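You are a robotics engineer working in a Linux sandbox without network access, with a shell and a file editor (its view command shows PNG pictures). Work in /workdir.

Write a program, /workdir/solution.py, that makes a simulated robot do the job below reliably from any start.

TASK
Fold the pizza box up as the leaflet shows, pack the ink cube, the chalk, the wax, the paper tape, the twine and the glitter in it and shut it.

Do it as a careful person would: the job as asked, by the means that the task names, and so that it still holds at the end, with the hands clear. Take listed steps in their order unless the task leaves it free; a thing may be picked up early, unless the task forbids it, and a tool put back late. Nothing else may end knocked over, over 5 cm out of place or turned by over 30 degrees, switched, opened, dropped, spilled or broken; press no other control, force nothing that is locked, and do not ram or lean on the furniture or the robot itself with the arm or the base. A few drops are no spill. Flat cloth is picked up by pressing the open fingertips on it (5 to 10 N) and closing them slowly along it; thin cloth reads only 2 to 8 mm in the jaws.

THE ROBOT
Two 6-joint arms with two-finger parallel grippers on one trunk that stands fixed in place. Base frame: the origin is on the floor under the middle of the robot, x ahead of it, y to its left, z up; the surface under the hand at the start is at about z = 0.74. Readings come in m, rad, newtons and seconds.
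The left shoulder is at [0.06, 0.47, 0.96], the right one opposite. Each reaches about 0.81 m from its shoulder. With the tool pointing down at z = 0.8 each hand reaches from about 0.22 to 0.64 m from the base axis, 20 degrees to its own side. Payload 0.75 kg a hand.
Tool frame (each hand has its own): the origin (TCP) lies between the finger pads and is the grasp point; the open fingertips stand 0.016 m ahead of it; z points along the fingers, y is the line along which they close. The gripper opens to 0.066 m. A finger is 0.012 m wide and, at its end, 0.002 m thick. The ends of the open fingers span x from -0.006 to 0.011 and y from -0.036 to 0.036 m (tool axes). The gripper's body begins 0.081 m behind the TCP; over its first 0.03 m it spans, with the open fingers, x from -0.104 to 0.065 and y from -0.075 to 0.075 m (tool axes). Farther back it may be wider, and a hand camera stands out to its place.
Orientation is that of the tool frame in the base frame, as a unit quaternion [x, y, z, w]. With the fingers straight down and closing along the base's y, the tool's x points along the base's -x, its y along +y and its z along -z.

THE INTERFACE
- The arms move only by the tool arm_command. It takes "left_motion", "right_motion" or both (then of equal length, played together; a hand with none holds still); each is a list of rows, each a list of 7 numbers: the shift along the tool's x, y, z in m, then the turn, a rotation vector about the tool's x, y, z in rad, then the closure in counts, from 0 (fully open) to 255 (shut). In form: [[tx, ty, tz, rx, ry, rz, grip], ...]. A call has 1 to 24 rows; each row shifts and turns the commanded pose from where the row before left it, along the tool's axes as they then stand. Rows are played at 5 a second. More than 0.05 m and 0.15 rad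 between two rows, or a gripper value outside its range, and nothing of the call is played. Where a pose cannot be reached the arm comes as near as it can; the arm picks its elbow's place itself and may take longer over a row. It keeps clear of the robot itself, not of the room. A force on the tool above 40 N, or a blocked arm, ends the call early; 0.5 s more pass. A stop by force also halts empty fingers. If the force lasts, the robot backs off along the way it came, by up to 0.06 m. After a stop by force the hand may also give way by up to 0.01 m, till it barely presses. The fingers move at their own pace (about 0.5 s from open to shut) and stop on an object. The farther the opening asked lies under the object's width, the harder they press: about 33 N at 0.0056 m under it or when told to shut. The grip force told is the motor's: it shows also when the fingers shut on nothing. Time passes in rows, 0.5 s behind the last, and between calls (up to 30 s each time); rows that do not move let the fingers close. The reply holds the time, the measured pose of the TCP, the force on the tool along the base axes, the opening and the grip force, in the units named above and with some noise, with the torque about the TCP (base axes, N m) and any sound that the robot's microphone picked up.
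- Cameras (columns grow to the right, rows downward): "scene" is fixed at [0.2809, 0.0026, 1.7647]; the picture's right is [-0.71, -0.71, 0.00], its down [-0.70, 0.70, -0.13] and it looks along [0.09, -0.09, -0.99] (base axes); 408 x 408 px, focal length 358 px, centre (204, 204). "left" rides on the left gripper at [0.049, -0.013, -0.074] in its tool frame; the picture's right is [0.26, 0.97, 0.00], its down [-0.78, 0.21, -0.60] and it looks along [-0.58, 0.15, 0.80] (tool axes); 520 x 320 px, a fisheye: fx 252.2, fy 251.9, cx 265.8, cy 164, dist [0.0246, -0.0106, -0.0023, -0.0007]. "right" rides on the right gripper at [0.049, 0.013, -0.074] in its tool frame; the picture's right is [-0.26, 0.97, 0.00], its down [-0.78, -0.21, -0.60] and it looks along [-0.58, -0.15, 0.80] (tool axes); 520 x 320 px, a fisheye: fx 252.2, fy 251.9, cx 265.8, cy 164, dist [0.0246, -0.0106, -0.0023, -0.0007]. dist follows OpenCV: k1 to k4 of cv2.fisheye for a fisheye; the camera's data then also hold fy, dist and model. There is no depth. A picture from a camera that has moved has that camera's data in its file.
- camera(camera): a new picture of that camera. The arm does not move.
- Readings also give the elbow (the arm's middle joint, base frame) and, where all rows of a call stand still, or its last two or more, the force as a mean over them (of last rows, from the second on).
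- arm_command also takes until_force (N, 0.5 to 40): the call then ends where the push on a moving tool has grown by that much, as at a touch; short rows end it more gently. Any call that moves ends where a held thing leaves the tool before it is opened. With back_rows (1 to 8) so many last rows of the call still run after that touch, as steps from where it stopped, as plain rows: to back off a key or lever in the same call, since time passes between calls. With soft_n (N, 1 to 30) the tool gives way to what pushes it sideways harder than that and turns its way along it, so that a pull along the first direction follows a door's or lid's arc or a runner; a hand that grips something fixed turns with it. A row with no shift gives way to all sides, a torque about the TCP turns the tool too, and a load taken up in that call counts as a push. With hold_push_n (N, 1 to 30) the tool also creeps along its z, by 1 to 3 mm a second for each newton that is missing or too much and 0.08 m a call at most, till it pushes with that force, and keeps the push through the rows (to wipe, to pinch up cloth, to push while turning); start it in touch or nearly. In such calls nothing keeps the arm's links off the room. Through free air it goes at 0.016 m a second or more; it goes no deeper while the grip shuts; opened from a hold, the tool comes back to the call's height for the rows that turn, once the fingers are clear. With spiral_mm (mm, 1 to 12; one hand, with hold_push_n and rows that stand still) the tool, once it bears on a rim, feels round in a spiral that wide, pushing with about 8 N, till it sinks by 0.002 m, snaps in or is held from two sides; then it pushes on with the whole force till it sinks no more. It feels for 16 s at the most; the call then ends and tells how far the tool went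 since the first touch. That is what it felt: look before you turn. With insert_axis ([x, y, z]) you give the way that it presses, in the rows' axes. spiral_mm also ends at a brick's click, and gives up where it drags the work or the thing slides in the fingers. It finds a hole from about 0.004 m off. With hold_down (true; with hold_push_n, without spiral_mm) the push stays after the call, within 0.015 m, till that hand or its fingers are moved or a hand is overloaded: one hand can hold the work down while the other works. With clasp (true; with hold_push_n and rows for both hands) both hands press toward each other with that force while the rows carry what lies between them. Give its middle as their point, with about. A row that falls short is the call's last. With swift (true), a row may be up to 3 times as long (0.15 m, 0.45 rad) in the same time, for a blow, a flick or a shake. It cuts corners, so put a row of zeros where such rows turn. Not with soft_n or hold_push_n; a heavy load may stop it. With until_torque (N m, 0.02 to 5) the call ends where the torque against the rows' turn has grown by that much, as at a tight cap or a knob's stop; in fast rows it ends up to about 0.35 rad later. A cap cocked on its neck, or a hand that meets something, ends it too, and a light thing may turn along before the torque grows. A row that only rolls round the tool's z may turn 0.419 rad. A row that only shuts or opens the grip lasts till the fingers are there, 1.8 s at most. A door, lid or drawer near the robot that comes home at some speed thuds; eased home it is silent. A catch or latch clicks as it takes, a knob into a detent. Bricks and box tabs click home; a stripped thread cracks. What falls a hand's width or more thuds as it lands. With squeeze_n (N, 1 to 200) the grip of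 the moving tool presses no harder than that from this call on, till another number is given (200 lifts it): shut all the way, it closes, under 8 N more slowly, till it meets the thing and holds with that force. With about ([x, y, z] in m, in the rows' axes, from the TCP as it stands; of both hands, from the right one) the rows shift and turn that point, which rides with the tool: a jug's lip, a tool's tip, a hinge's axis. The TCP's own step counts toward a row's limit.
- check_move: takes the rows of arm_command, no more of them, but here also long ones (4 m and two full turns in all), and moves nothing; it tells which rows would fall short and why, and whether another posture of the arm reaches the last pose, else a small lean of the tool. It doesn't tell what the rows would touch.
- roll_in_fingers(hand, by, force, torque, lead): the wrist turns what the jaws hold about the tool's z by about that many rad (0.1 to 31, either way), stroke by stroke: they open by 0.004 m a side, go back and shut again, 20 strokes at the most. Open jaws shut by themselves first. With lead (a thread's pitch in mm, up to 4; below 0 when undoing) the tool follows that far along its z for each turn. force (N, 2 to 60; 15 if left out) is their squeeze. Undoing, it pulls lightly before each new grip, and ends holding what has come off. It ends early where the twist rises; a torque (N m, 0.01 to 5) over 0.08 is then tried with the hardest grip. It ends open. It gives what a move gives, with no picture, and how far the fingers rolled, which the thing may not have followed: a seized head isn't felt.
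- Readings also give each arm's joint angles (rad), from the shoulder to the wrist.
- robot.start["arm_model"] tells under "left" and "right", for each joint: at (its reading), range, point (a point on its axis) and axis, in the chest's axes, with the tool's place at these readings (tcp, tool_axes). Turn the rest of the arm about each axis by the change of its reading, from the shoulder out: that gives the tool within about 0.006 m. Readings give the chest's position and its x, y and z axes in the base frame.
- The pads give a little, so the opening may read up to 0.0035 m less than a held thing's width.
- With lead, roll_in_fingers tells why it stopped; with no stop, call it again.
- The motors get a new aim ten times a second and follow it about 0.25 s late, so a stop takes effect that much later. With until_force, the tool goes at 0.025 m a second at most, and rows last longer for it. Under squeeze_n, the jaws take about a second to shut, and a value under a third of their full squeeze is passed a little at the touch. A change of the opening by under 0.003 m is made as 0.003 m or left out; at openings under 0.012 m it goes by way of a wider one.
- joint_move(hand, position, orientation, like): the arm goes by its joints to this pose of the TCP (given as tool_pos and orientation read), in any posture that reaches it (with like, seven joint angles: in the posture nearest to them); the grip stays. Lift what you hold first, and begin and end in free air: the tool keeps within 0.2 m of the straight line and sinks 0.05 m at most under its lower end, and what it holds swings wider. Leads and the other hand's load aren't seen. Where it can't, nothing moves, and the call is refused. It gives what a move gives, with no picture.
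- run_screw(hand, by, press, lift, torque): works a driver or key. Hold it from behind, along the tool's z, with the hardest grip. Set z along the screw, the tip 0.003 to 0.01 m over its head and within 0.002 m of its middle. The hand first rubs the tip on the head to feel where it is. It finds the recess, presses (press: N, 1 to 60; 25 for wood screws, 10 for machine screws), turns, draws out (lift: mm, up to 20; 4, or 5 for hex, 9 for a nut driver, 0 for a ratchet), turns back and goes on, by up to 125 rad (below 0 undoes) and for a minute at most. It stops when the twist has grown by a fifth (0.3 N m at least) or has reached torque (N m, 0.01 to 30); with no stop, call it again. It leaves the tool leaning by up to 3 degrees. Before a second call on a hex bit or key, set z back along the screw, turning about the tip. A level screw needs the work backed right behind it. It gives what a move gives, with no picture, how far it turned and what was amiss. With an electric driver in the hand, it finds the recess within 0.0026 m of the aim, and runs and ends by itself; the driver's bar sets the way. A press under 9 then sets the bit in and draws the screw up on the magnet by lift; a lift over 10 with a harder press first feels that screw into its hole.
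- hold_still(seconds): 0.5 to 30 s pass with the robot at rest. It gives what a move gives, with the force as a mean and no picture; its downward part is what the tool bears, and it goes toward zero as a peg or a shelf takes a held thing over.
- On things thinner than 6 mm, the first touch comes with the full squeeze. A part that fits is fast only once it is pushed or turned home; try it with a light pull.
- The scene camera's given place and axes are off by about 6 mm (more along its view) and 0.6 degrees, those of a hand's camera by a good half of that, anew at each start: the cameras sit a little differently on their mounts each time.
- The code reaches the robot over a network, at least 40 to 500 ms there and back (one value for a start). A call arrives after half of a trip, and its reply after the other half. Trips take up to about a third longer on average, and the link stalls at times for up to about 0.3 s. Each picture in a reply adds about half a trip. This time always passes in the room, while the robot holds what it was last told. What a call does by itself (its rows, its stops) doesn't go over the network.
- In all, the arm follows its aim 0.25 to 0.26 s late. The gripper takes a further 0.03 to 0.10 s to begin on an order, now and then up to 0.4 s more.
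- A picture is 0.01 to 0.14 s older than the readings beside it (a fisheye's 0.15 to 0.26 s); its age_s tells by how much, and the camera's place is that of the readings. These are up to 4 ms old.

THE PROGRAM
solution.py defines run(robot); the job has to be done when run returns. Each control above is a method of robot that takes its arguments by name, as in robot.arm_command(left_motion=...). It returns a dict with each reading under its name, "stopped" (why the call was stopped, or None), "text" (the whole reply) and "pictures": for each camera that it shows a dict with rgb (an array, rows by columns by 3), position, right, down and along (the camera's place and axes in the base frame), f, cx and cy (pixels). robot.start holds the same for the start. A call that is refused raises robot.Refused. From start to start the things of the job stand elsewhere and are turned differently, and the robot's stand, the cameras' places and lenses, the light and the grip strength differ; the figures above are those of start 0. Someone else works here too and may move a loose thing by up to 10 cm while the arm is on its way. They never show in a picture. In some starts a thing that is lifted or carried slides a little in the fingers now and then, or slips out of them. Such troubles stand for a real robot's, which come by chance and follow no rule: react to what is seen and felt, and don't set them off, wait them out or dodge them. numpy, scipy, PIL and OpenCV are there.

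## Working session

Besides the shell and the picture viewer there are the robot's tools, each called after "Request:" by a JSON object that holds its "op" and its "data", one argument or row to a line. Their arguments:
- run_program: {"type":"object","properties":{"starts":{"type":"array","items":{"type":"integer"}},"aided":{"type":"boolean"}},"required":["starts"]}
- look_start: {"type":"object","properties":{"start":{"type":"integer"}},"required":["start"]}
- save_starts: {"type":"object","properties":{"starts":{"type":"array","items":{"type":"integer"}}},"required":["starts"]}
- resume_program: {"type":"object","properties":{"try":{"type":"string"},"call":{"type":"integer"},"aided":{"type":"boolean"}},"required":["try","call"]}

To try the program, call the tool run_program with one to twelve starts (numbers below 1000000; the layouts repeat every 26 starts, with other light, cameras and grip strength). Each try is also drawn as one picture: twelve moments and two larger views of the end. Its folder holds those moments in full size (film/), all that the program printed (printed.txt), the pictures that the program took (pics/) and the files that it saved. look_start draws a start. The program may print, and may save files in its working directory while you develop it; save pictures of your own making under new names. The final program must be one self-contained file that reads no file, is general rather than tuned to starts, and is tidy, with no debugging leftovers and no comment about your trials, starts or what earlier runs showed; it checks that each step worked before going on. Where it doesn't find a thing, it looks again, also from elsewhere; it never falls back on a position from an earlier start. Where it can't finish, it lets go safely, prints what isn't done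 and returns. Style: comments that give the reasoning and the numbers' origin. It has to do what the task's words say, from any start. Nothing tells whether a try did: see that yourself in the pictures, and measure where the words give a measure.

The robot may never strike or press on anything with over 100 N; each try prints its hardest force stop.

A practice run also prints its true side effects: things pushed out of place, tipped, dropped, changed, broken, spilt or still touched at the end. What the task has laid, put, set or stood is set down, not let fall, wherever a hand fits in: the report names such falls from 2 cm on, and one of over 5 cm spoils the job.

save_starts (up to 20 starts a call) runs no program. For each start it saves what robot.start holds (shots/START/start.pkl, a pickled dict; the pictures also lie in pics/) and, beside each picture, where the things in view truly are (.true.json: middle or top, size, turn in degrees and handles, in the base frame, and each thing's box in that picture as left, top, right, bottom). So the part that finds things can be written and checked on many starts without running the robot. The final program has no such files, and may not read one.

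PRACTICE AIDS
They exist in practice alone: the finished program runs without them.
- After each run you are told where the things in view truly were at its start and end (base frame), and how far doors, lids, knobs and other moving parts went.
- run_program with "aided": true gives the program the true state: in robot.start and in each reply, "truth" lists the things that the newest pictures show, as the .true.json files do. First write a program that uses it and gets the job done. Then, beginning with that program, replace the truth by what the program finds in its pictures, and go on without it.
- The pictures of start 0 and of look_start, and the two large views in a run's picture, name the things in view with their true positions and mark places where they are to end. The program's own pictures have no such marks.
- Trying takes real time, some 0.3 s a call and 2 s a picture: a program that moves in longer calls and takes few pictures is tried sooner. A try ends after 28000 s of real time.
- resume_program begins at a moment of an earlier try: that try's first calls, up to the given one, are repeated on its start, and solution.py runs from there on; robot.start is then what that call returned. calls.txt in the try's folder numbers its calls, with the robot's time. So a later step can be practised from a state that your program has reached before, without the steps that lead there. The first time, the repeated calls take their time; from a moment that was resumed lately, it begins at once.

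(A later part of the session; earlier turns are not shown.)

```bash
cd /workdir && cat src/80_fold.py
```

```text
# ---------------------------------------------------------------- folding

KEPT = 0.57                              # the share of its greatest bend that a crease keeps, as measured
FRONT = carried_by("front")
# The states in which the front wall and the lid come to rest. Others would look much the same from above.
RAISED = states({"front": range(0, 61, 4), "top": range(0, 31, 6), "inner": [2]})
UNROLLED = states({"front": range(46, 59, 4), "top": range(20, 61, 8), "inner": range(0, 71, 10)})
OPENED = states({"back": range(0, 70, 2)})
ROLLED = [dict.fromkeys(FRONT, 89)]
UNSHUT = states({"back": range(35, 66, 5), "lid": range(0, 67, 6), "flap": [66]})
SHUT = states({"back": (84, 89), "lid": range(80, 97, 4), "flap": [88]})


class Folder(Planner):
    """The steps of the leaflet. Each crease is bent well past its place, kept there for two seconds and eased back."""

    def __init__(self, robot):
        super().__init__(robot)
        self.more = dict.fromkeys(CREASES, 0.0)          # degrees to bend further where a crease has kept too little

    def catch_edge(self, stroke):
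        """Press a fingertip against the cut edge of a flap that lies flat. Gives the flap's angle that the height of
        the fingertip suggests while that is on the table."""
        arm, box = stroke.arm, self.box
        beside = stroke.on_edge(box, 0, off=0.004)
        down = line(arm.goal, raised(beside, 0.008), 0.02) + line(raised(beside, 0.008), beside, 0.003)
        across = [beside] * 2 + [stroke.on_edge(box, 0, off=0.002)] + [stroke.on_edge(box, 0, f) for f in (0, 3, 6, 8)]
        across += [stroke.on_edge(box, 2, f) for f in np.linspace(10, stroke.grip(0), 3)]
        # The fingertip bears on the table with 4 N till it has the edge, so that it cannot ride over the card.
        across = [aim._replace(push=aim.push - 4 * UP) for aim in across]
        self.push(arm, down + across[:5])
        level, _ = stroke.lifted(box, arm.now)
        self.push(arm, across[5:])
        return np.clip(level, -5, 5)

    def lift_edge(self, stroke):
        """Lift a flat flap by its cut edge and lay it down again. Each aim starts from where the finger truly is: one
        that ran ahead would make the soft arm ease its push on the edge. Tells how far the flap followed the finger,
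        and whether it then got away: the edge can slip off the pad, and the flap can flip up."""
        arm, box, lift, lost = stroke.arm, self.box, 0.0, False
        level = self.catch_edge(stroke)
        angle, run_on = stroke.lifted(box, arm.now)
        for _ in range(24):
            arm.set_out(stroke.on_edge(box, angle - 6, off=-run_on))
            self.push(arm, [stroke.on_edge(box, angle + 3, stroke.grip(angle - level), -run_on, lift)] * 2)
            rise, further = stroke.lifted(box, arm.now)
            lost = abs(further - run_on) > 0.006 or rise > angle + 12
            if lost:
                break
            angle, run_on, lift = rise, further, np.clip(lift + 0.7 * (angle + 3 - rise), 0, 18)
            if angle - level >= stroke.LIFT:
                break
        if lost:
            self.push(arm, [Aim(arm.now.p + UP * 0.005, arm.goal.R, OPEN)])
        else:
            back = zip(np.linspace(angle, 10, 4), np.linspace(1, 0.3, 4) * stroke.grip(angle))
            self.push(arm, [stroke.on_edge(box, a, f, -run_on) for a, f in back] + [stroke.on_edge(box, 10, off=0.004)])
        self.hands.move(arm, raised(stroke.on_edge(box, 0, off=0.004), 0.04 + 0.01 * lost), rest=1)
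        self.estimate.loosen(0.006, 4)
        return angle - level, lost

    def bend_flap(self, stroke):
        """Push a flap that stands off the table over, and ease it back."""
        arm, box, end = stroke.arm, self.box, stroke.end
        start = box.angles[stroke.name]
        angles = np.r_[np.arange(start, 45, 3), np.arange(max(45, start), end - 15, 5)]
        forces = np.interp(angles, [20, 60, 90], [14, 9, 7]) * (WALL / stroke.length) ** 0.5
        ramp = [stroke.behind(box, start, f) for f in np.linspace(0, forces[0], 4)[:-1]]
        self.push(arm, line(arm.goal, stroke.behind(box, start, off=0.005), 0.006) + ramp
                  + [stroke.behind(box, a, f) for a, f in zip(angles, forces)])
        asked, got = angles[-1], stroke.bent(box, arm.now)
        for _ in range(4):
            if got < end - 3:
                more = np.linspace(asked, asked + min(20, end - got), 4)[1:]
                self.push(arm, [stroke.behind(box, a, 7) for a in more])
                asked, got = more[-1], stroke.bent(box, arm.now)
        self.hands.wait(2)
        rest = KEPT * got - 8
        back = [stroke.behind(box, a, f) for a, f in zip(np.linspace(got, rest, 8), np.linspace(4, 0, 8))]
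        clear = stroke.behind(box, rest, off=0.004)
        self.push(arm, back + [clear] + line(clear, raised(clear, 0.038)))
        self.hands.move(arm, arm.goal._replace(width=OPEN), rest=2)
        self.estimate.loosen(0.006, 3)

    def fold_flap(self, name, arms, stations, wanted):
        """Bend a side, a wing or the lid's flap so that it comes to rest at about the wanted angle."""
        stroke = self.get_ready(FlapStroke.options(arms, name, wanted / KEPT + self.more[name], stations)).stroke
        if self.box.angles[name] < 13:                   # from above, smaller angles look much like none
            lifted, lost = self.lift_edge(stroke)
            self.estimate.expect({name: 0.6 * max(0, lifted - 11)}, 2)     # the first 11 degrees are elastic
            self.look(stroke.arm, states({name: range(0, 46, 3)}) if lost else ())
            if lifted < 17 and self.box.angles[name] < 13:
                raise Failed("its edge slipped off the finger")
        self.bend_flap(stroke)
        self.estimate.expect(dict.fromkeys(carried_by(name)[1:], -6), 6)   # a side's ears rub on the card under them
        self.measure(states({name: range(0, 130, 4)}), stroke.arm)
        short = wanted - self.box.angles[name]
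        self.more[name] += np.clip(short, 0, 5) / KEPT if short < 20 else 0     # with more the finger had slipped

    def fold_ear(self, name, arm):
        hands = self.hands
        stroke = self.get_ready(EarStroke.options([arm], name, 86 / KEPT + self.more[name])).stroke
        box = self.box
        start = box.angles[name]
        hands.follow({arm: line(arm.goal, stroke.aim(box, start, 0.04), 0.015) + [stroke.aim(box, start)]}, rest=4, squeeze_n=10)
        if arm.opening < 0.0005:
            raise Failed("the fingers missed it")
        hands.follow({arm: [stroke.aim(box, a) for a in np.linspace(start, stroke.end, 24)]})
        hands.wait(2)
        back, last = [stroke.aim(box, a) for a in np.linspace(stroke.end, 95, 9)], stroke.last(box)
        hands.follow({arm: back + line(back[-1], last, 0.003) + [last._replace(width=0.03)]}, rest=2)
        hands.move(arm, raised(arm.goal, 0.04), raised(arm.goal._replace(width=OPEN), 0.05), rest=1, squeeze_n=200)
        self.estimate.expect({stroke.side: 83}, 4)
        self.estimate.loosen(0.003, 2)
        self.measure(states({name: range(-10, 130, 5)}), arm)
        self.more[name] = 8 * (40 < self.box.angles[name] < 80)

    def raise_front(self):
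        stroke = self.get_ready(FrontStroke.options(self.arms, "front", 88, (0, -15, 15))).stroke
        arm, angles = stroke.arm, self.box.angles
        paths = [(stroke.BREAK, (2, 28, 7))] * int(angles["front"] < 15) + [(stroke.RAISE, (42, 32, 20))]
        if angles["front"] + angles["top"] < 20:
            lifted, _ = self.lift_edge(stroke)
            if lifted < 17:                              # at about 26 the wall top's crease gives way
                raise Failed("its edge slipped off the finger")
            self.estimate.expect({"front": 1, "top": 15}, 4)
            self.look(arm)
        box = self.box
        for path, rest in paths:
            ramp = [stroke.against(box, *path[0, :3], path[0, 3] * share) for share in (0, 0.3, 0.6)]
            over = sum(stages(partial(stroke.against, box), path, 7), [])
            self.push(arm, line(arm.goal, stroke.against(box, *path[0, :3], off=0.006), 0.006) + ramp + over)
            self.hands.wait(2)
            back = [stroke.against(box, *node) for node in np.linspace(path[-1], (*rest, 0), 10)]
            self.push(arm, back + [stroke.against(box, *rest, off=0.006)])
        self.hands.move(arm, raised(arm.goal._replace(width=OPEN), 0.05), rest=1)
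        self.estimate.loosen(0.006, 3)
        self.measure(RAISED, arm)

    def roll_front(self):
        """Roll the wall's top and the inner wall over, and press the tabs home."""
        hands, plan = self.hands, self.get_ready(RollStroke.options(self.arms))
        stroke, arm, box = plan.stroke, plan.stroke.arm, self.box
        (start, *legs), hands.heard = stroke.legs(box, 8), ""
        hands.move(arm, *start, step=0.015)
        for aims in legs:
            hands.rub(self.braced(arm, aims))
        self.rock(stroke, box)
        self.estimate.expect(dict(zip(FRONT, stroke.SHUT)), 1)
        self.let_go()
        self.latch(hands.other(arm), plan.box.carry(plan.helps[1], box))
        hands.move(arm, raised(arm.goal, 0.04), raised(arm.goal._replace(width=OPEN), 0.06), rest=1)
        if self.clicked():                                   # the doubled wall traps the front ears, and they the sides
            self.estimate.expect(dict.fromkeys(["side+", "side-", "front ear+", "front ear-"], 89), 2)
        self.estimate.loosen(0.005, 3)
        self.measure(ROLLED + UNROLLED, arm)

    def rock(self, stroke, box):
        """Pinch the inner wall against the front wall, till the tabs have passed over the floor to their slots."""
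        hands, arm, (first, last) = self.hands, stroke.arm, stroke.ROCK
        for _ in range(4):
            wide = stroke.pinch(box, *first)._replace(width=first[2] + 0.005)
            hands.rub({arm: line(arm.goal, wide, 0.004)}, squeeze_n=200)
            if arm.now.p[2] - wide.p[2] > 0.012:
                raise Failed("the inner wall has caught on the ears")
            hands.rub({arm: [stroke.pinch(box, *first)._replace(width=0.0)]}, rest=2)
            for lean, depth, _ in np.linspace(first, last, 6)[1:]:
                hands.rub({arm: [stroke.pinch(box, lean, depth, arm.opening)._replace(width=0.0)]}, rest=1)
            hands.wait(1)
            if arm.opening < stroke.PASSED[0]:
                raise Failed("the fingers missed the wall")
            if arm.opening < stroke.PASSED[1]:
                hands.rub({arm: [stroke.pinch(box, *last)._replace(width=0.0)]}, rest=2, squeeze_n=9)
                return
        raise Failed("its tabs do not get to their slots")

    def clicked(self):
        return "click" in self.hands.heard

    def latch(self, arm, aims):
        """Press the ridge of the wall that the other hand pinches, which drives the tabs into their slots."""
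        hands, pincher, way = self.hands, self.hands.other(arm), unit(aims[1].push)
        self.travel(arm, aims[0])
        self.press(arm, aims[1]._replace(push=14 * way))
        force = 14
        with suppress(Failed):
            # The reading includes the joints' friction, and the robot stops at 40 N of it.
            while not self.clicked() and arm.force[2] < 35 and force < RollStroke.LATCH + 6:
                force += np.clip((36 - arm.force[2]) / 3, 1.5, 5)
                hands.rub({arm: [staying(force * way)]}, rest=2)
        # Without the friction of the pinch the same push seats the tabs fully.
        hands.rub({pincher: [pincher.goal._replace(width=0.02)]}, rest=2, squeeze_n=200)
        with suppress(Failed):
            hands.follow({arm: [staying(np.clip(force, 24, RollStroke.LATCH) * way)] * 2}, rest=4)
        hands.follow({arm: [arm.goal] + through([arm.goal, raised(arm.goal, 0.012), raised(backed(arm.goal, 0.04), 0.025)], 0.01)})

    def raise_back(self):
        hands, stroke = self.hands, self.get_ready(BackStroke.options(self.arms, 95)).stroke
        arm, box = stroke.arm, self.box
        start = box.angles["back"]
        hands.follow({arm: line(arm.goal, stroke.aim(box, start, 0.03), 0.015) + [stroke.aim(box, start)]}, rest=4, squeeze_n=10)
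        if arm.opening < 0.0005:
            raise Failed("the fingers missed the wing")
        hands.follow({arm: [stroke.aim(box, a) for a in np.linspace(start, stroke.end, 32)]})
        hands.wait(2)
        hands.follow({arm: [stroke.aim(box, a) for a in np.linspace(stroke.end, 50, 12)] + [stroke.aim(box, 50, 0.03)]}, rest=2)
        hands.move(arm, backed(arm.goal, 0.04), backed(arm.goal._replace(width=OPEN), 0.06), rest=1, squeeze_n=200)
        self.estimate.expect({"lid": 0}, 3)
        self.estimate.unsettle(["wing" + arm.mark, "back ear+", "back ear-"], 3)
        self.estimate.loosen(0.005, 3)
        self.measure(OPENED, arm)

    def lid_strokes(self):
        return LidStroke.options(self.arms, "back", 90, (0, -20, 20))

    def lower_lid(self, stroke, hold):
        """Stand the back wall up and bend the lid down till its flap is about to pass over the front wall."""
        hands, arm, other, box = self.hands, stroke.arm, self.hands.other(stroke.arm), self.box
        self.park(arm)
        self.travel(other, hold[0])
        self.look(other)
        self.press(other, box.carry(hold, self.box)[1])
        self.arrive(arm, stroke.outline(self.box)[0])
        box = self.box
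        start = box.angles["back"], box.angles["lid"]
        hands.move(arm, stroke.aim(box, *start, off=0.015), step=0.015)
        hands.move(arm, stroke.aim(box, *start), step=0.005)
        nodes = np.r_[np.linspace(start, (90, start[1]), 9)[1:], np.linspace((90, start[1]), (90, 45), 17)[1:]]
        hands.follow({arm: [stroke.aim(box, *node, 2) for node in nodes]})
        lifted = raised(other.goal, 0.004)
        hands.follow({other: [other.goal, lifted] + line(lifted, backed(other.goal, 0.08))})
        hands.follow({arm: [stroke.aim(box, 90, a, 2) for a in np.linspace(45, stroke.LOWERED, 9)[1:]]}, rest=1)
        self.estimate.expect({"back": 89, "lid": stroke.LOWERED}, 3)
        self.estimate.loosen(0.006, 2)
        self.look(arm)

    def tuck_lid(self):
        hands, plan = self.hands, self.arrange(self.lid_strokes())
        stroke, arm, other = plan.stroke, plan.stroke.arm, hands.other(plan.stroke.arm)
        self.tried[stroke.manner] += 1
        self.lower_lid(stroke, plan.box.carry(plan.helps[0], self.box))
        box, ahead = self.box, self.box.axes[:, 0]
        hands.move(arm, stroke.jig(box, *stroke.TUCK[0]), step=0.004)
        above, clear, stop = plan.box.carry(plan.helps[1], box)
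        self.travel(other, above)
        hands.follow({other: line(above, clear, 0.015) + line(clear, stop, 0.003)})
        for aims in stages(partial(stroke.jig, box), stroke.TUCK, 4):
            hands.rub({arm: aims, other: [stop._replace(push=-max(0, aim.push @ ahead) * ahead) for aim in aims]})
        # A flap that has missed the way in stands on the front wall and keeps the lid from following.
        if arm.now.p[2] - arm.goal.p[2] < 0.005:
            hands.rub({arm: [stroke.on_lid(box, *stroke.CLOSE[0])]}, rest=2)
            for aims in stages(partial(stroke.on_lid, box), stroke.CLOSE, 4):
                hands.rub({arm: aims})
            hands.wait(2)
        hands.move(other, clear, raised(clear, 0.08))
        self.park(other)
        self.leave_lid(arm)

    def press_lid(self):
        """Press a lid home whose flap is in."""
        box, best = self.box, (NO_ROOM, None)
        for arm in self.arms:
            spots = [(abs(y) / 300, "lid", 205, y) for y in (0, -30, 30)]
            total, aims = roomiest(arm, holds(box.bent({"back": 89, "lid": 92}), arm, spots, 10), self.clutter(), best[0])
            best = (total, arm, aims) if aims else best
        if best[1] is None:
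            raise NoRoom("no hand reaches the lid")
        _, arm, (_, down) = best
        self.park(self.hands.other(arm))
        self.arrive(arm, raised(down._replace(width=OPEN), 0.07))
        down, = box.carry([down], self.box)
        self.hands.move(arm, raised(down, 0.03), rest=2)
        self.hands.move(arm, raised(down, 0.008), step=0.004)
        self.press(arm, down)
        self.hands.wait(2)
        self.leave_lid(arm)

    def leave_lid(self, arm):
        """A lid that has not stayed follows the finger up, so the hand rises till it is over the open lid's edge."""
        here = arm.goal
        self.hands.follow({arm: line(here, raised(here, 0.02), 0.004) + line(raised(here, 0.02), raised(here._replace(width=OPEN), 0.14))}, rest=2)
        self.estimate.loosen(0.005, 3)
        self.measure(SHUT + UNSHUT, arm)

    def flap_in(self):
        """Nothing else would keep the lid so far down."""
        return self.box.angles["back"] + self.box.angles["lid"] > 164

    def shut_lid(self):
        self.let_go()
        if not self.flap_in():
            self.tuck_lid()
        if self.flap_in() and not self.is_shut():
            self.press_lid()

    def is_shut(self):
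        """Level is 180 degrees; pressed home, the lid sinks some 3 more."""
        return self.box.angles["back"] + self.box.angles["lid"] > 177
```

```bash
cd /workdir && cat src/90_run.py && cat lg.sh seg.sh && grep -nE "PRINT|!!" runs/092_start18/log.txt | cut -c1-160 && wc -l runs/092_start18/log.txt
```

```text
# ---------------------------------------------------------------- the job

# What is to be done, how, the test of whether it is, and the creases to look for again after a mishap.
Step = namedtuple("Step", "what act done sought")


class Job(Packer):

    TRIES = 6

    def bent_to(self, least):
        return lambda: all(self.box.angles[name] >= degrees for name, degrees in least.items())

    def flap_step(self, what, name, arms, stations, wanted, least):
        return Step(f"fold the {what} up", partial(self.fold_flap, name, arms, stations, wanted),
                    self.bent_to({name: least}), states({name: range(0, 130, 3)}))

    def ear_step(self, ear, arm):
        name, side = ear + arm.mark, "side" + arm.mark
        return Step(f"fold the {arm.name} {ear} in", partial(self.fold_ear, name, arm),
                    self.bent_to({name: 75, side: 72}), states({name: range(-12, 110, 8), side: range(60, 91, 6)}))

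    def steps(self, arms):
        """The leaflet's steps, with the packing before the last; of each pair that of the first arm comes first."""
        anywhere, rolled = (0, -25, 25, -50, 50), self.bent_to({"front": 80, "top": 70, "inner": 70})
        return (
            [self.flap_step(arm.name + " side", "side" + arm.mark, [arm], anywhere, 84, 75) for arm in arms]
            + [self.ear_step(ear, arm) for arm in arms for ear in ("front ear", "back ear")]
            + [Step("raise the front wall", self.raise_front, self.bent_to({"front": 30}), RAISED),
               Step("roll the front wall over and lock it", self.roll_front, lambda: self.clicked() and rolled(), ROLLED + UNROLLED)]
            # A wing that leans outward would land on the side wall. The flap is to press against the front wall.
            + [self.flap_step(arm.name + " wing", "wing" + arm.mark, [arm], (184, 164, 204), 95, 88) for arm in arms]
            + [self.flap_step("lid's flap", "flap", self.arms, anywhere, 64, 55),
               Step("raise the back wall", self.raise_back, self.bent_to({"back": 30}), OPENED),
               Step("make room for the lid", self.make_room, None, OPENED)]
            + [Step(f"pack the {thing.name}", partial(self.pack, thing), partial(self.packed, thing), OPENED) for thing in THINGS]
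            + [Step("see that all is in the box", self.take_stock, None, OPENED),
               Step("shut the lid", self.shut_lid, self.is_shut, SHUT + UNSHUT)])

    def get_bearings(self):
        for arm in self.arms:
            self.hands.jump(arm, self.home(arm))
        self.survey()
        self.calibrate()
        self.survey()

    def carry_out(self, step):
        """Do a step till it is seen to be done; after each mishap, with the hands withdrawn, look at everything anew."""
        for count in range(self.TRIES):
            try:
                if count and step.sought:
                    self.measure(step.sought)
                elif count:
                    self.withdraw()
                    self.survey()
                if not (step.done and step.done()):
                    step.act()
                if not step.done or step.done():
                    return True
                print(f"{step.what}: not as it should be yet")
            except (Failed, self.hands.robot.Refused) as why:
                print(f"{step.what}: {why}")
        return False

    def do(self):
        """Gives the steps that are not done."""
        if not self.carry_out(Step("find the box and the things", self.get_bearings, None, None)):
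            return self.steps(self.arms)
        # The side that is folded second has the first in the way of the holding hand, so the easier one comes first.
        steps = self.steps(sorted(self.arms, key=lambda arm: self.plan(self.box, FlapStroke.options([arm], "side" + arm.mark, 147, (0,))).total))
        while steps and self.carry_out(steps[0]):
            steps.pop(0)
        return steps


def run(robot):
    job = Job(robot)
    left = job.do()
    job.withdraw()
    for arm in job.arms:
        with suppress(Failed, robot.Refused):
            job.park(arm)
    print("Not done: " + "; ".join(step.what for step in left) if left else "The box is folded, packed and shut.")
#!/bin/bash
# usage: lg.sh run [from-pattern [to-pattern]] : the log without the settled creases
awk -v a="${2:-.}" -v b="${3:-XXXX}" '$0~a{f=1} f&&$0~b{exit} f' runs/$1/log.txt | sed -E 's/((s|be|fe)[+-]=(8[0-9]|90)|(front|top|inner)=(8[6-9]|9[0-3]))(\/[0-9]+)? //g; s/\. / /g; s/\.\]/]/g; s/\[ +/[/g; s/([^ ]) +/\1 /g; s/^ +/ /' | cut -c1-190
#!/bin/bash
# usage: seg.sh run from-call to-call
./lg.sh $1 | awk -v a=$2 -v b=$3 'match($0,/\[[0-9]+\]/){n=substr($0,RSTART+1,RLENGTH-2)+0} n>=a&&n<=b' | cut -c1-175
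189:PRINT raise the front wall: its edge slipped off the finger
212:PRINT raise the front wall: its edge slipped off the finger
236:PRINT raise the front wall: its edge slipped off the finger
259:PRINT raise the front wall: its edge slipped off the finger
281:PRINT raise the front wall: its edge slipped off the finger
303:PRINT raise the front wall: its edge slipped off the finger
309:PRINT Not done: raise the front wall; roll the front wall over and lock it; fold the right wing up; fold the left wing up; fold the lid's flap up; raise the
310 runs/092_start18/log.txt
```

```bash
cd /workdir && cat src/60_strokes.py
```

```text
# ---------------------------------------------------------------- strokes

TIP_HALF = 5.2 * MM                  # half the width of a fingertip's edge
HOLD = 28.0                          # N; with less the push on an edge slides the box


def astride(crease, lean, sideways, flip):
    """Tool axes with one finger beyond the other as seen from the crease. The tips lean toward the crease by `lean`
    and along it by `sideways` degrees; `flip` (1 or -1) picks the side on which the camera rides."""
    y = flip * crease.out
    upright = np.array([np.cross(y, -crease.up), y, -crease.up]).T
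    return about(crease.axis, -lean) @ about(crease.out, sideways) @ upright


def one_finger(crease, R, width, tip, outer=1, push=None):
    """The aim that puts the lowest part of the outer (1) or inner (-1) fingertip's pad at a point."""
    finger = R[:, 1] * np.sign(R[:, 1] @ crease.out) * outer * width / 2
    corner = -R[:, 0] * TIP_HALF * np.clip(R[:, 0] @ crease.up / 0.1, -1, 1)
    return Aim(tip - finger - corner, R, width, push)


def holds(box, arm, spots, force=HOLD):
    """Ways (price, aims) to press a level panel down with the shut fingertips, at one of the spots (price, panel, x, y)."""
    options = []
    spots = [(price, box.on(panel, [x * MM, y * MM, 0]) + UP * CARD / 2) for price, panel, x, y in spots]
    away = bearing(spots[0][1] - arm.chain.shoulder)
    for lean, swerve, roll in product((15, 28, 42), (-35, 0, 35), (0, 90, -90, 180)):
        R = attitude(away + swerve, lean, away + swerve + roll)
        lowest = (finger_points(0.0) @ R.T)[:, 2].min()
        for price, spot in spots:
            aim = Aim(spot - UP * lowest, R, 0.0, -force * UP)
            options.append((price + abs(lean - 22) / 400 + abs(swerve) / 1000 + abs(roll) / 2000, [backed(aim, 0.06), aim]))
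    return options


def on_flank(point, heading, lean, roll, inward, force):
    """Aims that press the flank of the shut fingers on the top of a wall. Fingertips would dig into the card."""
    R = attitude(heading, lean, heading + roll)
    flank = finger_points(0.0, 0.015, 2)[1::2] @ R.T
    aim = Aim(point - flank[np.argmin(flank @ (UP + 0.3 * inward))], R, 0.0, force * (0.15 * inward - UP))
    return [raised(aim, 0.02), aim]


def stages(aim, nodes, count):
    """For each leg between rows of arguments to `aim`, so many aims along it."""
    return [[aim(*node) for node in np.linspace(a, b, count + 1)[1:]] for a, b in zip(nodes, nodes[1:])]


class Stroke:
    """A way for one hand to bend the crease `name` to the angle `end`, touching only the panels `touches`.
    outline(box) gives a few aims that span the room it needs, the first of them in free air."""

    def __init__(self, arm, name, end, station=0, sideways=0, flip=1, price=0.0):
        """`station` is the hand's place along the crease (mm); for `sideways` and `flip` see astride."""
        self.arm, self.name, self.end, self.touches = arm, name, end, carried_by(name)
        self.station, self.sideways, self.flip, self.price = station, sideways, flip, price

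    @classmethod
    def options(cls, arms, name, end, stations):
        return [cls(arm, name, end, station, sideways, flip, abs(sideways) / 150 + abs(station - stations[0]) / 300)
                for arm, station, sideways, flip in product(arms, stations, (0, -15, 15, -30, 30), (1, -1))]

    @property
    def manner(self):
        return type(self), self.name, self.arm.name, self.sideways, self.flip

    def card(self, box):
        """Points of the card that stand off the table at some time of the stroke."""
        bends = np.linspace(box.angles[self.name], self.end, 5)
        return np.vstack([box.standing()] + [box.bent({self.name: a}).standing(carried_by(self.name)) for a in bends])

    def helps(self, box, other):
        """For each job of the other hand: its options, the card that is in its way, the working hand's aims meanwhile."""
        spots = [spot for spot in self.hold_spots() if depth_in(spot[1], spot[2:]) >= 12]
        return [(holds(box, other, spots), self.card(box), self.outline(box) + self.mishaps(box))]

    def mishaps(self, box):
        """Aims that the hand may get to unbidden."""
        return []


class FlapStroke(Stroke):
    """Raises a flap that lies on the table and bends it over, with the pad of one open finger. No fingertip gets under
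    card that lies flat: the pad first lifts the cut edge by friction till the crease keeps a little of the bend."""

    LEAN = 6            # degrees; with 25 the edge slips off the pad
    LIFT = 22           # degrees; some 8 of them stay

    @property
    def length(self):
        """From the crease to the cut edge, in mm."""
        return WALL if self.name.startswith("side") else 31

    def hand(self, crease, degrees, tip, push):
        """The idle finger stays over the card; as the flap rises it can come in and make room for the other hand."""
        width = np.interp(degrees, [40, 80], [OPEN, 0.024])
        return one_finger(crease, astride(crease, self.LEAN, self.sideways, self.flip), width, tip, push=push)

    def grip(self, degrees):
        """The push (N) on the cut edge that friction needs. A shorter flap is the stiffer lever, and the higher it
        stands the more of the push lifts it."""
        return 18 * (WALL / self.length) ** 0.4 * np.interp(degrees, [10, 22], [1, 0.7])

    def on_edge(self, box, degrees, force=0.0, off=0.0, lift=0.0):
        """The fingertip against the cut edge, or `off` metres clear of it, pushing toward the crease and lifting."""
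        crease = Crease(box, self.name)
        way = crease.way(degrees)
        tip = crease.face(self.station, self.length, degrees) + off * way
        return self.hand(crease, degrees, tip, lift * crease.way(degrees + 90) - force * way)

    def behind(self, box, degrees, force=0.0, off=0.0):
        """The finger behind the flap. Its edge slides up the pad as it rises; past upright the tip pushes its face."""
        crease = Crease(box, self.name)
        edge = crease.face(self.station, self.length, degrees)
        depth = min((0.27 * self.length + abs(self.sideways) / 15 * (degrees > 55)) * MM, edge[2] - TABLE_Z)
        inward = crease.way(max(degrees, 90) + 90)
        tip = edge - depth * crease.way(max(degrees, 90 - self.LEAN)) - off * inward
        return self.hand(crease, degrees, tip, force * inward)

    def tip(self, crease, now):
        return now.p - one_finger(crease, now.R, now.width, np.zeros(3)).p

    def bent(self, box, now):
        """The flap's angle by where the fingertip behind it has got to."""
        crease = Crease(box, self.name)
        return crease.angle(self.tip(crease, now))

    def lifted(self, box, now):
        """While lifting: the flap's angle by the fingertip's height, and how far (m) that has run on toward the crease."""
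        crease = Crease(box, self.name)
        tip = self.tip(crease, now) - crease.origin
        angle = np.arcsin(np.clip((tip @ crease.up + 0.0005) / (self.length * MM), -1, 1))
        return np.degrees(angle), self.length * MM * np.cos(angle) - tip @ crease.out

    def hold_spots(self):
        """Off the line of the push the box would turn, and far from the crease it would tip."""
        parent, point, axis, _ = PANELS[self.name]
        along, inward = np.abs(axis), np.array([axis[1], -axis[0]])
        return [(abs(aside) / 80 + (deep - 70) / 200, parent, *(point + (self.station + aside) * along + deep * inward))
                for aside in (0, -20, 20) for deep in (75, 95, 115)]

    def mishaps(self, box):
        return [self.arm.run_on(self.on_edge(box, 18, self.grip(18)))]

    def outline(self, box):
        start = self.behind(box, box.angles[self.name], off=0.004)
        return [raised(start, 0.04), start, self.on_edge(box, 5, self.grip(5))] + [self.behind(box, a) for a in np.linspace(45, self.end, 4)]


class EarStroke(Stroke):
    """Pinches an ear and turns it about its crease. A mere push would tip the limp side over instead, till the ear's
    corner digs into the floor."""

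    RADIUS, HEIGHT = 35, 23              # mm of the fingertips from the ear's crease and from the side's

    def __init__(self, arm, name, end, upright, flip):
        """The side is kept at `upright` degrees meanwhile: the more it leans out, the farther the hand reaches."""
        super().__init__(arm, name, end, flip=flip, price=(86 - upright) / 40)
        self.upright, self.side, self.sign = upright, PANELS[name][0], 1 if name[-1] == "+" else -1
        self.touches = [name, self.side]

    @classmethod
    def options(cls, arms, name, end):
        return [cls(arm, name, end, upright, flip) for arm, upright, flip in product(arms, (86, 78, 70), (1, -1))]

    def aim(self, box, degrees, width=0.0, upright=None):
        crease = Crease(box.bent({self.side: upright or self.upright}), self.name)
        y, z = self.flip * crease.way(degrees + 90), -self.sign * crease.along
        tip = crease.origin + (self.RADIUS * crease.way(degrees) - (HALF_Y + self.HEIGHT) * z) * MM
        return Aim(tip, np.array([np.cross(y, z), y, z]).T, width)

    def hold_spots(self):
        return [(abs(x) / 300 + y / 500, "floor", x, -self.sign * y) for x in (0, -25, 25) for y in (5, 35)]

    def outline(self, box):
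        start = self.aim(box, box.angles[self.name], OPEN)
        return ([raised(start, 0.04), start._replace(width=0.04)] + [self.aim(box, a) for a in np.linspace(30, self.end, 5)]
                + [self.last(box)])

    def last(self, box):
        """A crease stays anywhere within some 8 degrees of its rest, so the side is left as upright as it will stay."""
        return self.aim(box, 90, upright=89)


class FrontStroke(FlapStroke):
    """Raises the front wall by the inner wall's edge. Of the three creases in a row the one that is bent furthest
    first gives for good. That has to be the wall top's, so the finger keeps low and pushes the edge inward."""

    LIFT, length = 28, 83
    # The front wall's angle, the bend above it, how far the tip is below the edge (mm), and the push (N).
    BREAK = np.array([(2, 2, 4, 9), (8, 14, 4, 10), (12, 28, 4, 11), (12, 55, 7, 7.5)])
    # Then the finger takes a deeper hold and follows the wall's own arc. With a bend over 90 only the top would give.
    RAISE = np.array([(2, 35, 20, 4), (16, 58, 20, 5), (45, 60, 20, 5), (85, 60, 20, 5)])

    def against(self, box, wall, bend, depth, force=0.0, off=0.0):
        crease = Crease(box, "front")
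        edge = Crease(box.bent({"front": wall}), "top").face(self.station, 44, bend)
        depth = min((depth + abs(self.sideways) / 15) * MM, edge[2] - TABLE_Z)
        inward = crease.way(max(wall + bend, 90) + 90)
        tip = edge - depth * crease.way(max(wall + bend, 90 - self.LEAN)) - off * inward
        width = np.interp(wall + bend, [40, 100], [OPEN, 0.036])
        return one_finger(crease, astride(crease, self.LEAN, self.sideways, self.flip), width, tip, push=force * inward)

    def outline(self, box):
        start = self.against(box, *self.BREAK[0, :3], off=0.006)
        return [raised(start, 0.04), start, self.on_edge(box, 5, self.grip(5))] + [self.against(box, *node) for node in self.RAISE[1:]]


class RollStroke(Stroke):
    """Rolls the wall top and the inner wall over. One fingertip bends them while the other comes down outside the
    front wall, so that in the end the doubled wall stands between the pads. The other hand then presses its ridge."""

    # Angles of front wall, wall top and inner wall; the fingertip's distance from the inner wall's crease and the
    # outer pad's gap to the wall (mm); the push (N) across the inner wall.
    PATH = np.array([(86, 52, 10, 30, 12, 4),        # upright first, or the inner wall would drag the ears in
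                     (89, 70, 15, 32, 10, 6),
                     (89, 85, 35, 33, 7, 7),         # the inner wall breaks over the ears and sweeps them back
                     (89, 88, 62, 33, 4, 4)])        # here the tabs come to stand on the floor
    # To pass on to their slots they have to lift the wall top. A plain pinch locks; so the hand rocks about the wall's
    # upper corner meanwhile, and the inner pad drags the inner wall up. Lean, depth of the tips (mm), opening (m):
    ROCK = np.array([(-15, 24, 0.031), (2, 24, 0.010)])
    PASSED = 0.005, 0.0105                           # m between the pads; three layers of card read 0.008 to 0.009
    LATCH = 31                                       # N at the most; the tabs click at about 27
    SHUT = 90, 60, 120

    @classmethod
    def options(cls, arms):
        strokes = [cls(arm, "front", 90, station * arm.side, sideways * arm.side, flip, abs(sideways - 15) / 100 + (55 - station) / 200)
                   for arm, station, sideways, flip in product(arms, (45, 55), (5, 15, 25), (1, -1))]
        for stroke in strokes:
            stroke.touches += ["front ear+", "front ear-"]
        return strokes

    def aim(self, box, wall, top, bend, radius, gap, force=0.0, off=0.0):
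        crease, inner = Crease(box, "front"), Crease(box.bent({"front": wall, "top": top}), "inner")
        outward, total = inner.way(bend - 90), wall + top + bend
        # Leaning, the outer finger reaches lower than the inner one.
        R = astride(crease, np.interp(total, [100, 150, 200, 245], [5, 25, 25, 0]), self.sideways, self.flip)
        tip = inner.face(self.station, radius, bend) + (off + np.interp(total, [150, 200], [0.002, 0])) * outward
        # The outer pad meets the wall at its upper corner or with its tip.
        corner, jaws, normal = crease.face(self.station, WALL, wall) - tip, self.flip * R[:, 1], crease.way(wall - 90)
        width = max(corner @ jaws, corner @ normal / (jaws @ normal)) + gap * MM
        width = np.clip(width * np.interp(total, [115, 145], [0, 1]), 0, OPEN)
        return one_finger(crease, R, width, tip, outer=-1, push=-force * outward)

    def pinch(self, box, lean, depth, opening):
        """The outer pad on the wall's upper corner."""
        crease = Crease(box, "front")
        R = astride(crease, lean, self.sideways, self.flip)
        return one_finger(crease, R, opening, crease.face(self.station, WALL, 90) - depth * MM * crease.way(90 - lean))

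    def outside(self, box, wall, lean, opening, force=0.0):
        """The outer finger behind the front wall, its tip 10 mm below the corner."""
        crease = Crease(box, "front")
        tip = crease.face(self.station, WALL, wall) - 0.01 * crease.way(max(wall, 90 - lean))
        return one_finger(crease, astride(crease, lean, self.sideways, self.flip), opening, tip, push=-force * crease.out)

    def legs(self, box, count):
        """The roll in legs of about so many aims; the first is only its start. An inner wall that an earlier go has
        bent is too limp to draw the wall up, so the outer finger then does that first, and stays on the wall."""
        wall, top, bend = (box.angles[name] for name in carried_by("front"))
        if top + bend < 65:
            path = np.vstack([(wall, top, bend, *self.PATH[0, 3:5], 0), self.PATH])
            return [[self.aim(box, *path[0], off=0.016)]] + stages(partial(self.aim, box), path, count)
        ups = [(wall - 12, 25, OPEN, 0), (90, 25, OPEN, 4), (90, 35, OPEN, 4), (90, 35, 0.044, 4)]
        low, high, path = self.outside(box, *ups[0]), self.outside(box, *ups[-1]), self.PATH[1:] * [1, 1, 1, 1, 0, 1]
        return ([[backed(low, 0.03)], line(backed(low, 0.03), low, 0.06 / count)] + stages(partial(self.outside, box), ups, count)
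                + [line(high, self.aim(box, *path[0]), 0.03 / count)] + stages(partial(self.aim, box), path, count))

    def hold_spots(self):
        return [(abs(y - self.station) / 300 + x / 300, "floor", x, y) for x in (10, 35) for y in range(-60, 61, 30)]

    def helps(self, box, other):
        presses = [(y / 500 + (60 - lean) / 100 + abs(across - 50) / 300,
                    on_flank(box.at(-63, y * other.side, 45.5), box.yaw - (90 - across) * other.side, lean, roll, box.axes[:, 0], self.LATCH))
                   for y, lean, across, roll in product((20, 35, 50), (50, 55, 60), (35, 50, 65), (90, -90))]
        return super().helps(box, other) + [(presses, box.standing(carried_by("back")), [self.pinch(box, *self.ROCK[1])])]

    def outline(self, box):
        ends = [leg[-1] for leg in self.legs(box, 1)[:-1]]
        return [raised(ends[0], 0.04)] + ends + [self.pinch(box, *node) for node in self.ROCK]


class BackStroke(Stroke):
    """Raises the back wall, with the lid in line with it, by pinching a wing. The wing turns between the pads."""

    HEIGHT, OVERLAP = 22, 9                        # mm: the pivot off the lid, and the tips beyond it

    @classmethod
    def options(cls, arms, end):
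        return [cls(arm, "back", end, 160, lean, flip, lean / 200) for arm, lean, flip in product(arms, (0, 15, 30), (1, -1))]

    def aim(self, box, degrees, width=0.0):
        bent, wing = box.bent({"back": degrees}), "wing" + self.arm.mark
        crease = Crease(bent, wing)
        pivot = crease.origin + (self.station * crease.along + self.HEIGHT * crease.way(bent.angles[wing])) * MM
        R = astride(Crease(box.bent({"back": 0}), wing), 0, 0, self.flip)
        R = about(Crease(box, "back").axis, np.interp(degrees, [0, 90], [self.sideways, 44])) @ R
        return Aim(pivot + R[:, 2] * self.OVERLAP * MM, R, width)

    def hold_spots(self):
        return [(abs(x - 10) / 300 + y / 300, "floor", x, -self.arm.side * y) for x in (-20, 0, 20) for y in (25, 45)]

    def outline(self, box):
        start = self.aim(box, box.angles["back"], 0.03)
        return [raised(start._replace(width=OPEN), 0.04), start] + [self.aim(box, a) for a in np.linspace(30, self.end, 4)]


class LidStroke(Stroke):
    """Pushes the lid shut from behind with the far finger, while the near one tucks the flap in. The other hand holds
    the box down by a side wall at first, and stands behind the back wall during the tuck."""

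    LENGTH, DEPTH = 129, 25                        # mm: the lid, and the far fingertip below its edge
    BENT = 108                                     # degrees; from 100 on the flap's edge clears the inner wall
    JAWS = 57                                      # mm; opening them fully then frees the flap
    RADIUS = JAWS * np.tan(np.radians(BENT - 90)) - 2        # mm of the near fingertip below the flap's crease
    LOWERED, TUCKED = 66, 80                       # the lid's angles; at 75 the flap's edge is level with the wall top
    # The tuck, as arguments of jig: the near pad closes in and bends the flap, and the lid sinks.
    TUCK = np.array([(LOWERED, 34, 0, 1.5), (LOWERED, 16, 1.5, 1.5), (LOWERED, 6, 3, 1.5), (LOWERED, 0, 6, 1),
                     (LOWERED + 2, 0, 12, 1), (74, 0, 12, 1.5), (TUCKED, 0, 12, 2.5), (TUCKED, 0, 3, 3)])
    # The rest, as arguments of on_lid. The hand rolls on the far fingertip: were that to slide, it would drag the box.
    CLOSE = np.array([(TUCKED, -8, 70, 3), (82, 0, 69, 4), (86, 6, 69, 5), (90, 10, 69, 7), (93, 10, 69, 11)])

    def aim(self, box, wall, bend, force=0.0, off=0.0):
        """The far fingertip on the lid. The hand leans more and more, which keeps the near one above the flap."""
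        crease, total = Crease(box, "back"), wall + bend
        edge = Crease(box.bent({"back": wall}), "lid").face(self.station, self.LENGTH, bend)
        inward = crease.way(max(total, 90) + 90)
        tip = edge - self.DEPTH * MM * crease.way(max(total, 84)) - off * inward
        R = astride(crease, np.interp(total, [110, 145], [6, 22]), self.sideways, self.flip)
        return one_finger(crease, R, OPEN, tip, push=force * inward)

    def jig(self, box, bend, short=0.0, along=0.0, down=1.0):
        """The far fingertip on the lid and the near pad flat on the bent flap, or `short` mm before it. Once the pad
        touches the flap's root it sets the flap's angle, however hard it pushes along the lid (N)."""
        crease, bent = Crease(box, "back"), box.bent({"back": 90, "lid": bend})
        forward = crease.way(90 + bend)
        near = Crease(bent, "flap").face(self.station, self.RADIUS, self.BENT) + short * MM * forward
        R = astride(crease, 180 - bend - self.BENT, self.sideways, self.flip)
        width = np.interp(short, [16, 34], [self.JAWS * MM, OPEN])
        return one_finger(crease, R, width, near, outer=-1, push=down * crease.way(180 + bend) - along * forward)

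    def on_lid(self, box, bend, lean, radius, force):
        """The far fingertip on the lid, so many mm from its crease."""
        crease = Crease(box, "back")
        tip = Crease(box.bent({"back": 90}), "lid").face(self.station, radius, bend)
        return one_finger(crease, astride(crease, lean, self.sideways, self.flip), OPEN, tip, push=force * crease.way(180 + bend))

    def helps(self, box, other):
        inward, behind = -other.side * box.axes[:, 1], box.axes[:, 0]
        downs = [((60 - lean) / 100 + abs(swerve) / 300,
                  on_flank(box.at(-25, other.side * 85, 40.5), bearing(inward) + swerve, lean, roll, inward, 14))
                 for lean, swerve, roll in product((50, 55, 60), (-30, -15, 0, 15, 30), (90, -90))]
        stops = []
        for lean, back in product((15, 30, 45), (0, 90, 180, 270)):
            R = attitude(bearing(inward), lean, box.yaw + back)
            fingers = finger_points(0.0, 0.04, 11) @ R.T
            nearest = (fingers[fingers[:, 2] < 0.019] @ behind).min()
            stop = Aim(box.at(70.5, self.station, 26) - nearest * behind, R, 0.0)
            clear = stop._replace(p=stop.p + 0.012 * behind)
            stops.append((lean / 300, [raised(clear, 0.04), clear, stop]))
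        upright, outline = box.bent({"back": 90}), self.outline(box)
        return [(downs, np.vstack([upright.bent({"lid": a}).standing(self.touches) for a in (0, 15, 30, 45)]), outline[:5]),
                (stops, np.zeros((0, 3)), outline[5:])]

    def outline(self, box):
        start = self.aim(box, box.angles["back"], box.angles["lid"], off=0.015)
        return ([raised(start, 0.05), start] + [self.aim(box, 90, a) for a in (0, 22, 45, self.LOWERED)]
                + [self.jig(box, *self.TUCK[0]), self.jig(box, self.TUCKED), self.on_lid(box, *self.CLOSE[-1])])


def side_grips(box, arm):
    """Ways (price, aim) to pinch the side wall that is nearer to an arm."""
    crease, angle = Crease(box, "side" + arm.mark), box.angles["side" + arm.mark]
    return [(abs(station) / 300 + abs(sideways) / 150,
             Aim(crease.origin + (station * crease.along + 24 * crease.way(angle)) * MM, astride(crease, 90 - angle, sideways, flip), 0.03))
            for station, sideways, flip in product((0, -30, 30), (0, -15, 15, -30, 30), (1, -1))]
```

```bash
cd /workdir && ./lg.sh 092_start18 | sed -n 160,240p
```

```text
 [193] travel r [2 -87 76] lag [2 2 0] F [1 2 4] o 66 | [0.2 -1.2 -0.9]
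[195] look r True 0.87 err [0.5 -1.1 -0.8] 0.2s
 [196] slide r [-1 -88 25] lag [-1 1 -1] F [1 2 3] o 30 | [0.5 -1.1 -0.8]
 [197] slide r [-2 -90 24] lag [-2 -0 -1] F [-0 -0 4] o 2 | [0.5 -0.1 -0.8]
 [198] slide r [-42 -38 27] lag [1 0 1] F [-4 -8 3] o 2 | [-29.5 -14.1 54.2]
 [199] slide r [-0 -88 27] lag [-0 1 1] F [-3 -4 3] o 30 | [0.2 0.8 -0.9]
 [200] slide r [-0 -89 78] lag [-0 -0 3] F [-1 -1 -8] o 66 | [0.2 0.8 -0.9]
[201] look r True 0.77 err [0.6 -1.6 -0.7] 0.2s
[201] plan front left 0.69 st=15 sw=0 flip=1 up= end=88 [342 -58 -50] [array([46., 15., 4])] 5.4s
 [203] travel r [80 -11 50] lag [3 0 1] F [2 -0 4] o 0 | [0.6 -1.6 -0.7]
[204] look r True 0.82 err [0.7 -2.1 -0.5] 0.3s
 [205] hold r [46 14 4] lag [1 -1 -1] F [-7 -8 12] o 0 | [-0.3 -3.1 -0.5]
 [206] hold r [46 15 3] lag [-0 0 -0] F [4 5 20] o 0 | [-0.3 -3.1 -0.5]
 [207] travel l [-122 11 44] lag [3 -4 0] F [1 -1 4] o 66 | [0.7 -3.1 -0.5]
[209] look l True 0.74 err [0.6 -3 -0.4] 0.3s
 [210] catch_edge l [-119 11 3] lag [-0 -4 -0] F [-7 11 10] o 66 r [46 14 3] lag [0 -0 -0] F [-1 -1 25] o 0 | [0.6 -2 -0.4]
 [211] catch_edge l [-118 11 4] lag [1 -4 -2] F [-4 -1 -6] o 66 r [46 15 3] lag [-0 0 -0] F [8 -5 24] o 0 | [0.6 -2 -0.4]
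 [212] lift_edge l [-118 11 4] lag [-0 -4 -3] F [-6 2 -8] o 66 r [46 15 3] lag [-0 0 -0] F [7 -3 25] o 0 | [0.6 -2 -0.4]
 [213] lift_edge l [-118 11 5] lag [0 -4 -3] F [-3 -2 -9] o 66 r [46 15 3] lag [-0 0 -1] F [6 -4 25] o 0 | [0.6 -2 -0.4]
 [214] lift_edge l [-118 11 7] lag [0 -4 -1] F [-7 4 -9] o 66 r [47 14 3] lag [0 -0 -0] F [8 -1 23] o 0 | front=3 [0.6 -2 -0.4]
 [215] lift_edge l [-118 10 10] lag [0 -5 -1] F [-9 10 -9] o 66 r [47 14 3] lag [0 -0 -0] F [9 -2 24] o 0 | front=3 top=2 [0.6 -2 -0.4]
 [216] lift_edge l [-117 10 12] lag [0 -5 -1] F [-7 5 -7] o 66 r [47 14 3] lag [0 -0 -0] F [8 -3 26] o 0 | front=4 top=3 inner=3 [0.6 -2 -0.4]
 [217] lift_edge l [-116 10 16] lag [1 -5 0] F [-11 12 -8] o 66 r [47 14 3] lag [1 -0 -0] F [5 -8 28] o 0 | front=4 top=6 inner=5 [-0.4 -2 -0.4]
 [218] lift_edge l [-115 10 20] lag [1 -5 2] F [-12 14 -5] o 66 r [47 14 3] lag [1 -0 -1] F [7 -6 23] o 0 | front=3 top=9 inner=9 [-0.4 -2 -0.4]
 [219] lift_edge l [-112 10 26] lag [2 -5 3] F [-11 14 -2] o 66 r [47 14 3] lag [1 -0 -1] F [5 -6 25] o 0 | front=2 top=16 inner=15 [-0.4 -2 -0.4]
 [220] lift_edge l [-101 10 39] lag [11 -5 11] F [-6 7 0] o 66 r [47 14 3] lag [1 -0 -0] F [2 -8 25] o 0 | top=38 inner=18 [-0.4 -2 -0.4]
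 [221] lift_edge l [-95 7 53] lag [5 -3 9] F [-4 7 -2] o 66 r [47 14 3] lag [1 -1 -1] F [0 1 26] o 0 | top=14 inner=3 [-0.4 -2 -0.4]
 [222] lift_edge l [-121 14 51] lag [2 -1 -3] F [7 -12 -5] o 66 | top=14 inner=3 [-0.4 -2 -0.4]
[222] lifted 16 LOST top=14 inner=3 be-=85
PRINT raise the front wall: its edge slipped off the finger
[222] WITHDRAW 
 [223] withdraw l [-118 13 49] lag [3 -1 -1] F [-3 8 2] o 66 | top=14 inner=3 [-0.4 -2 -0.4]
 [226] withdraw r [47 17 5] lag [0 3 3] F [-7 -6 4] o 0 | top=14 inner=3 [-0.4 -2 -0.4]
 [227] withdraw r [58 6 58] lag [0 0 0] F [9 7 -8] o 0 | top=14 inner=3 [-0.4 -2 -0.4]
 [228] withdraw r [58 5 101] lag [1 0 1] F [-1 -0 -8] o 0 | top=14 inner=3 [-0.4 -2 -0.4]
[232] survey [342 -59 -49] 0.98 [-0.3 -2.9 -0.1] boards 2 leaflet [[653.0, -347.0], [653.0, 193.0]] ink c:0.85/6 chalk:0.94/4 wax:0.75/4 paper:0.81/5 twine:0.93/5 glitt:0.95/5 5.4s
[234] look l ['front', 'top', 'inner'] True 0.90 err [0.1 -3.1 -0.1] top=14/12 inner=3/3 1.2s
[234] plan front left 0.90 st=15 sw=0 flip=-1 up= end=88 [342 -59 -49] [array([46., 15., 4])] 0.6s
 [236] travel r [75 -12 48] lag [-1 -0 -1] F [1 -0 3] o 0 | [0.1 -3.1 -0.1]
[237] look r True 0.89 err [-0.2 -2.4 -0.3] 0.1s
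 [238] hold r [44 15 4] lag [-2 0 -1] F [1 -2 6] o 0 | [-0.2 -2.4 -0.3]
 [239] hold r [44 15 3] lag [0 -0 -0] F [0 3 22] o 0 | [-0.2 -2.4 -0.3]
 [241] travel l [-123 12 42] lag [2 -3 -2] F [1 -2 5] o 66 | top=14 inner=3 [-0.2 -2.4 -0.3]
[243] look l True 0.96 err [-0.1 -2.5 -0.3] top=14/12 inner=3/4 0.3s
 [244] catch_edge l [-119 13 3] lag [0 -2 -0] F [-10 14 12] o 66 r [44 15 3] lag [0 -0 -1] F [3 3 24] o 0 | top=14 inner=3 [-0.1 -2.5 -0.3]
 [245] catch_edge l [-113 14 7] lag [6 -1 0] F [-6 6 -6] o 66 r [44 15 3] lag [0 -0 -0] F [9 0 21] o 0 | top=17 inner=5 [-0.1 -2.5 -0.3]
 [246] lift_edge l [-112 14 10] lag [1 -1 0] F [-7 8 -4] o 66 r [44 15 3] lag [0 -1 -1] F [10 -0 25] o 0 | top=20 inner=7 [-0.1 -1.5 -0.3]
 [247] lift_edge l [-109 13 16] lag [3 -2 4] F [-8 11 -2] o 66 r [44 15 3] lag [0 -1 -1] F [10 1 23] o 0 | top=26 inner=10 [-0.1 -1.5 -0.3]
 [248] lift_edge l [-98 14 23] lag [10 -1 6] F [-6 5 -4] o 66 r [44 15 3] lag [0 -1 -1] F [10 -0 23] o 0 | front=3 top=37 inner=14 [-0.1 -1.5 -0.3]
 [249] lift_edge l [-98 14 26] lag [0 0 -2] F [-6 13 2] o 66 r [45 14 3] lag [0 -1 -1] F [2 3 24] o 0 | front=9 top=33 inner=12 [-0.1 -1.5 -0.3]
 [250] lift_edge l [-124 15 50] lag [-1 -1 -4] F [6 -11 -6] o 66 | top=16 inner=4 [-0.1 -1.5 -0.3]
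[250] lifted 8 LOST top=16 inner=4 be-=85
PRINT raise the front wall: its edge slipped off the finger
[250] WITHDRAW 
 [251] withdraw l [-126 14 45] lag [-2 -1 -5] F [0 1 3] o 66 | top=16 inner=4 [-0.1 -1.5 -0.3]
 [252] withdraw l [-123 12 109] lag [3 -2 -1] F [0 -0 -6] o 66 | top=16 inner=4 [-0.1 -1.5 -0.3]
 [253] withdraw l [-123 12 109] lag [3 -2 -0] F [1 -1 -6] o 66 | top=16 inner=4 [-0.1 -1.5 -0.3]
 [254] withdraw r [45 14 4] lag [-0 -0 1] F [8 6 -6] o 0 | top=16 inner=4 [-0.1 -1.5 -0.3]
 [255] withdraw r [56 7 59] lag [1 1 1] F [9 7 -8] o 0 | top=16 inner=4 [0.9 -1.5 -0.3]
 [256] withdraw r [56 6 100] lag [1 0 -0] F [1 1 -8] o 0 | top=16 inner=4 [0.9 -1.5 -0.3]
[261] survey [341 -59 -49] 0.91 [0.1 -2.4 -0.3] boards 2 leaflet [[653.0, -344.0], [653.0, 193.0]] ink c:0.84/5 chalk:0.94/4 wax:0.74/5 paper:0.81/4 twine:0.93/5 glitt:0.96/5 4.8s
[263] look l ['front', 'top', 'inner'] True 0.88 err [-0.3 -2.7 -0.2] front=0/3 top=16/13 inner=4/3 1.0s
[263] plan front left 1.11 st=0 sw=15 flip=-1 up= end=88 [341 -60 -49] [array([46., 20., 4])] 0.6s
 [265] travel r [78 -6 48] lag [2 -0 -0] F [-8 -5 5] o 0 | [-0.3 -2.7 -0.2]
[266] look r True 0.90 err [-0.5 -2.4 -0.3] 0.2s
 [267] hold r [47 21 4] lag [1 1 -1] F [-4 -2 8] o 0 | [-1.5 -2.4 -0.3]
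 [268] hold r [47 21 3] lag [0 -0 -0] F [-1 2 23] o 0 | [-1.5 -2.4 -0.3]
 [270] travel l [-124 -6 43] lag [1 -1 -2] F [1 0 4] o 66 | top=16 inner=4 [-0.5 -2.4 -0.3]
[272] look l True 0.89 err [-0.1 -2.5 -0.3] front=0/2 top=16/13 inner=4/4 0.2s
 [273] catch_edge l [-119 -7 5] lag [-0 -2 -0] F [-6 11 12] o 66 r [47 21 3] lag [0 -0 -0] F [2 1 24] o 0 | top=16 inner=4 [-0.1 -2.5 -0.3]
 [274] catch_edge l [-112 -5 10] lag [7 -0 2] F [-3 0 -4] o 66 r [47 21 3] lag [0 -0 -0] F [6 -3 24] o 0 | top=19 inner=6 [-0.1 -2.5 -0.3]
 [275] lift_edge l [-110 -5 14] lag [2 -1 2] F [-8 10 -2] o 66 r [47 21 3] lag [0 -0 -0] F [6 -4 25] o 0 | top=24 inner=8 [-0.1 -2.5 -0.3]
 [276] lift_edge l [-99 -5 23] lag [11 -0 8] F [-4 4 -3] o 66 r [47 21 3] lag [0 -0 -0] F [6 -3 23] o 0 | front=4 top=36 inner=14 [-0.1 -2.5 -0.3]
 [277] lift_edge l [-99 -5 26] lag [0 -0 -2] F [-7 11 2] o 66 r [47 21 3] lag [0 -0 -0] F [0 0 26] o 0 | front=10 top=32 inner=12 [-0.1 -2.5 -0.3]
 [278] lift_edge l [-124 -5 53] lag [-1 0 -2] F [7 -11 -5] o 66 | top=16 inner=4 [-0.1 -2.5 -0.3]
[278] lifted 6 LOST top=16 inner=4 be-=85
PRINT raise the front wall: its edge slipped off the finger
[278] WITHDRAW 
 [279] withdraw l [-122 -5 53] lag [1 -0 -0] F [-5 9 2] o 66 | top=16 inner=4 [-0.1 -2.5 -0.3]
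 [282] withdraw r [47 21 4] lag [0 1 1] F [-6 -4 6] o 0 | top=16 inner=4 [-1.1 -2.5 -0.3]
 [283] withdraw r [57 12 59] lag [0 0 2] F [8 8 -8] o 0 | top=16 inner=4 [-1.1 -2.5 -0.3]
```

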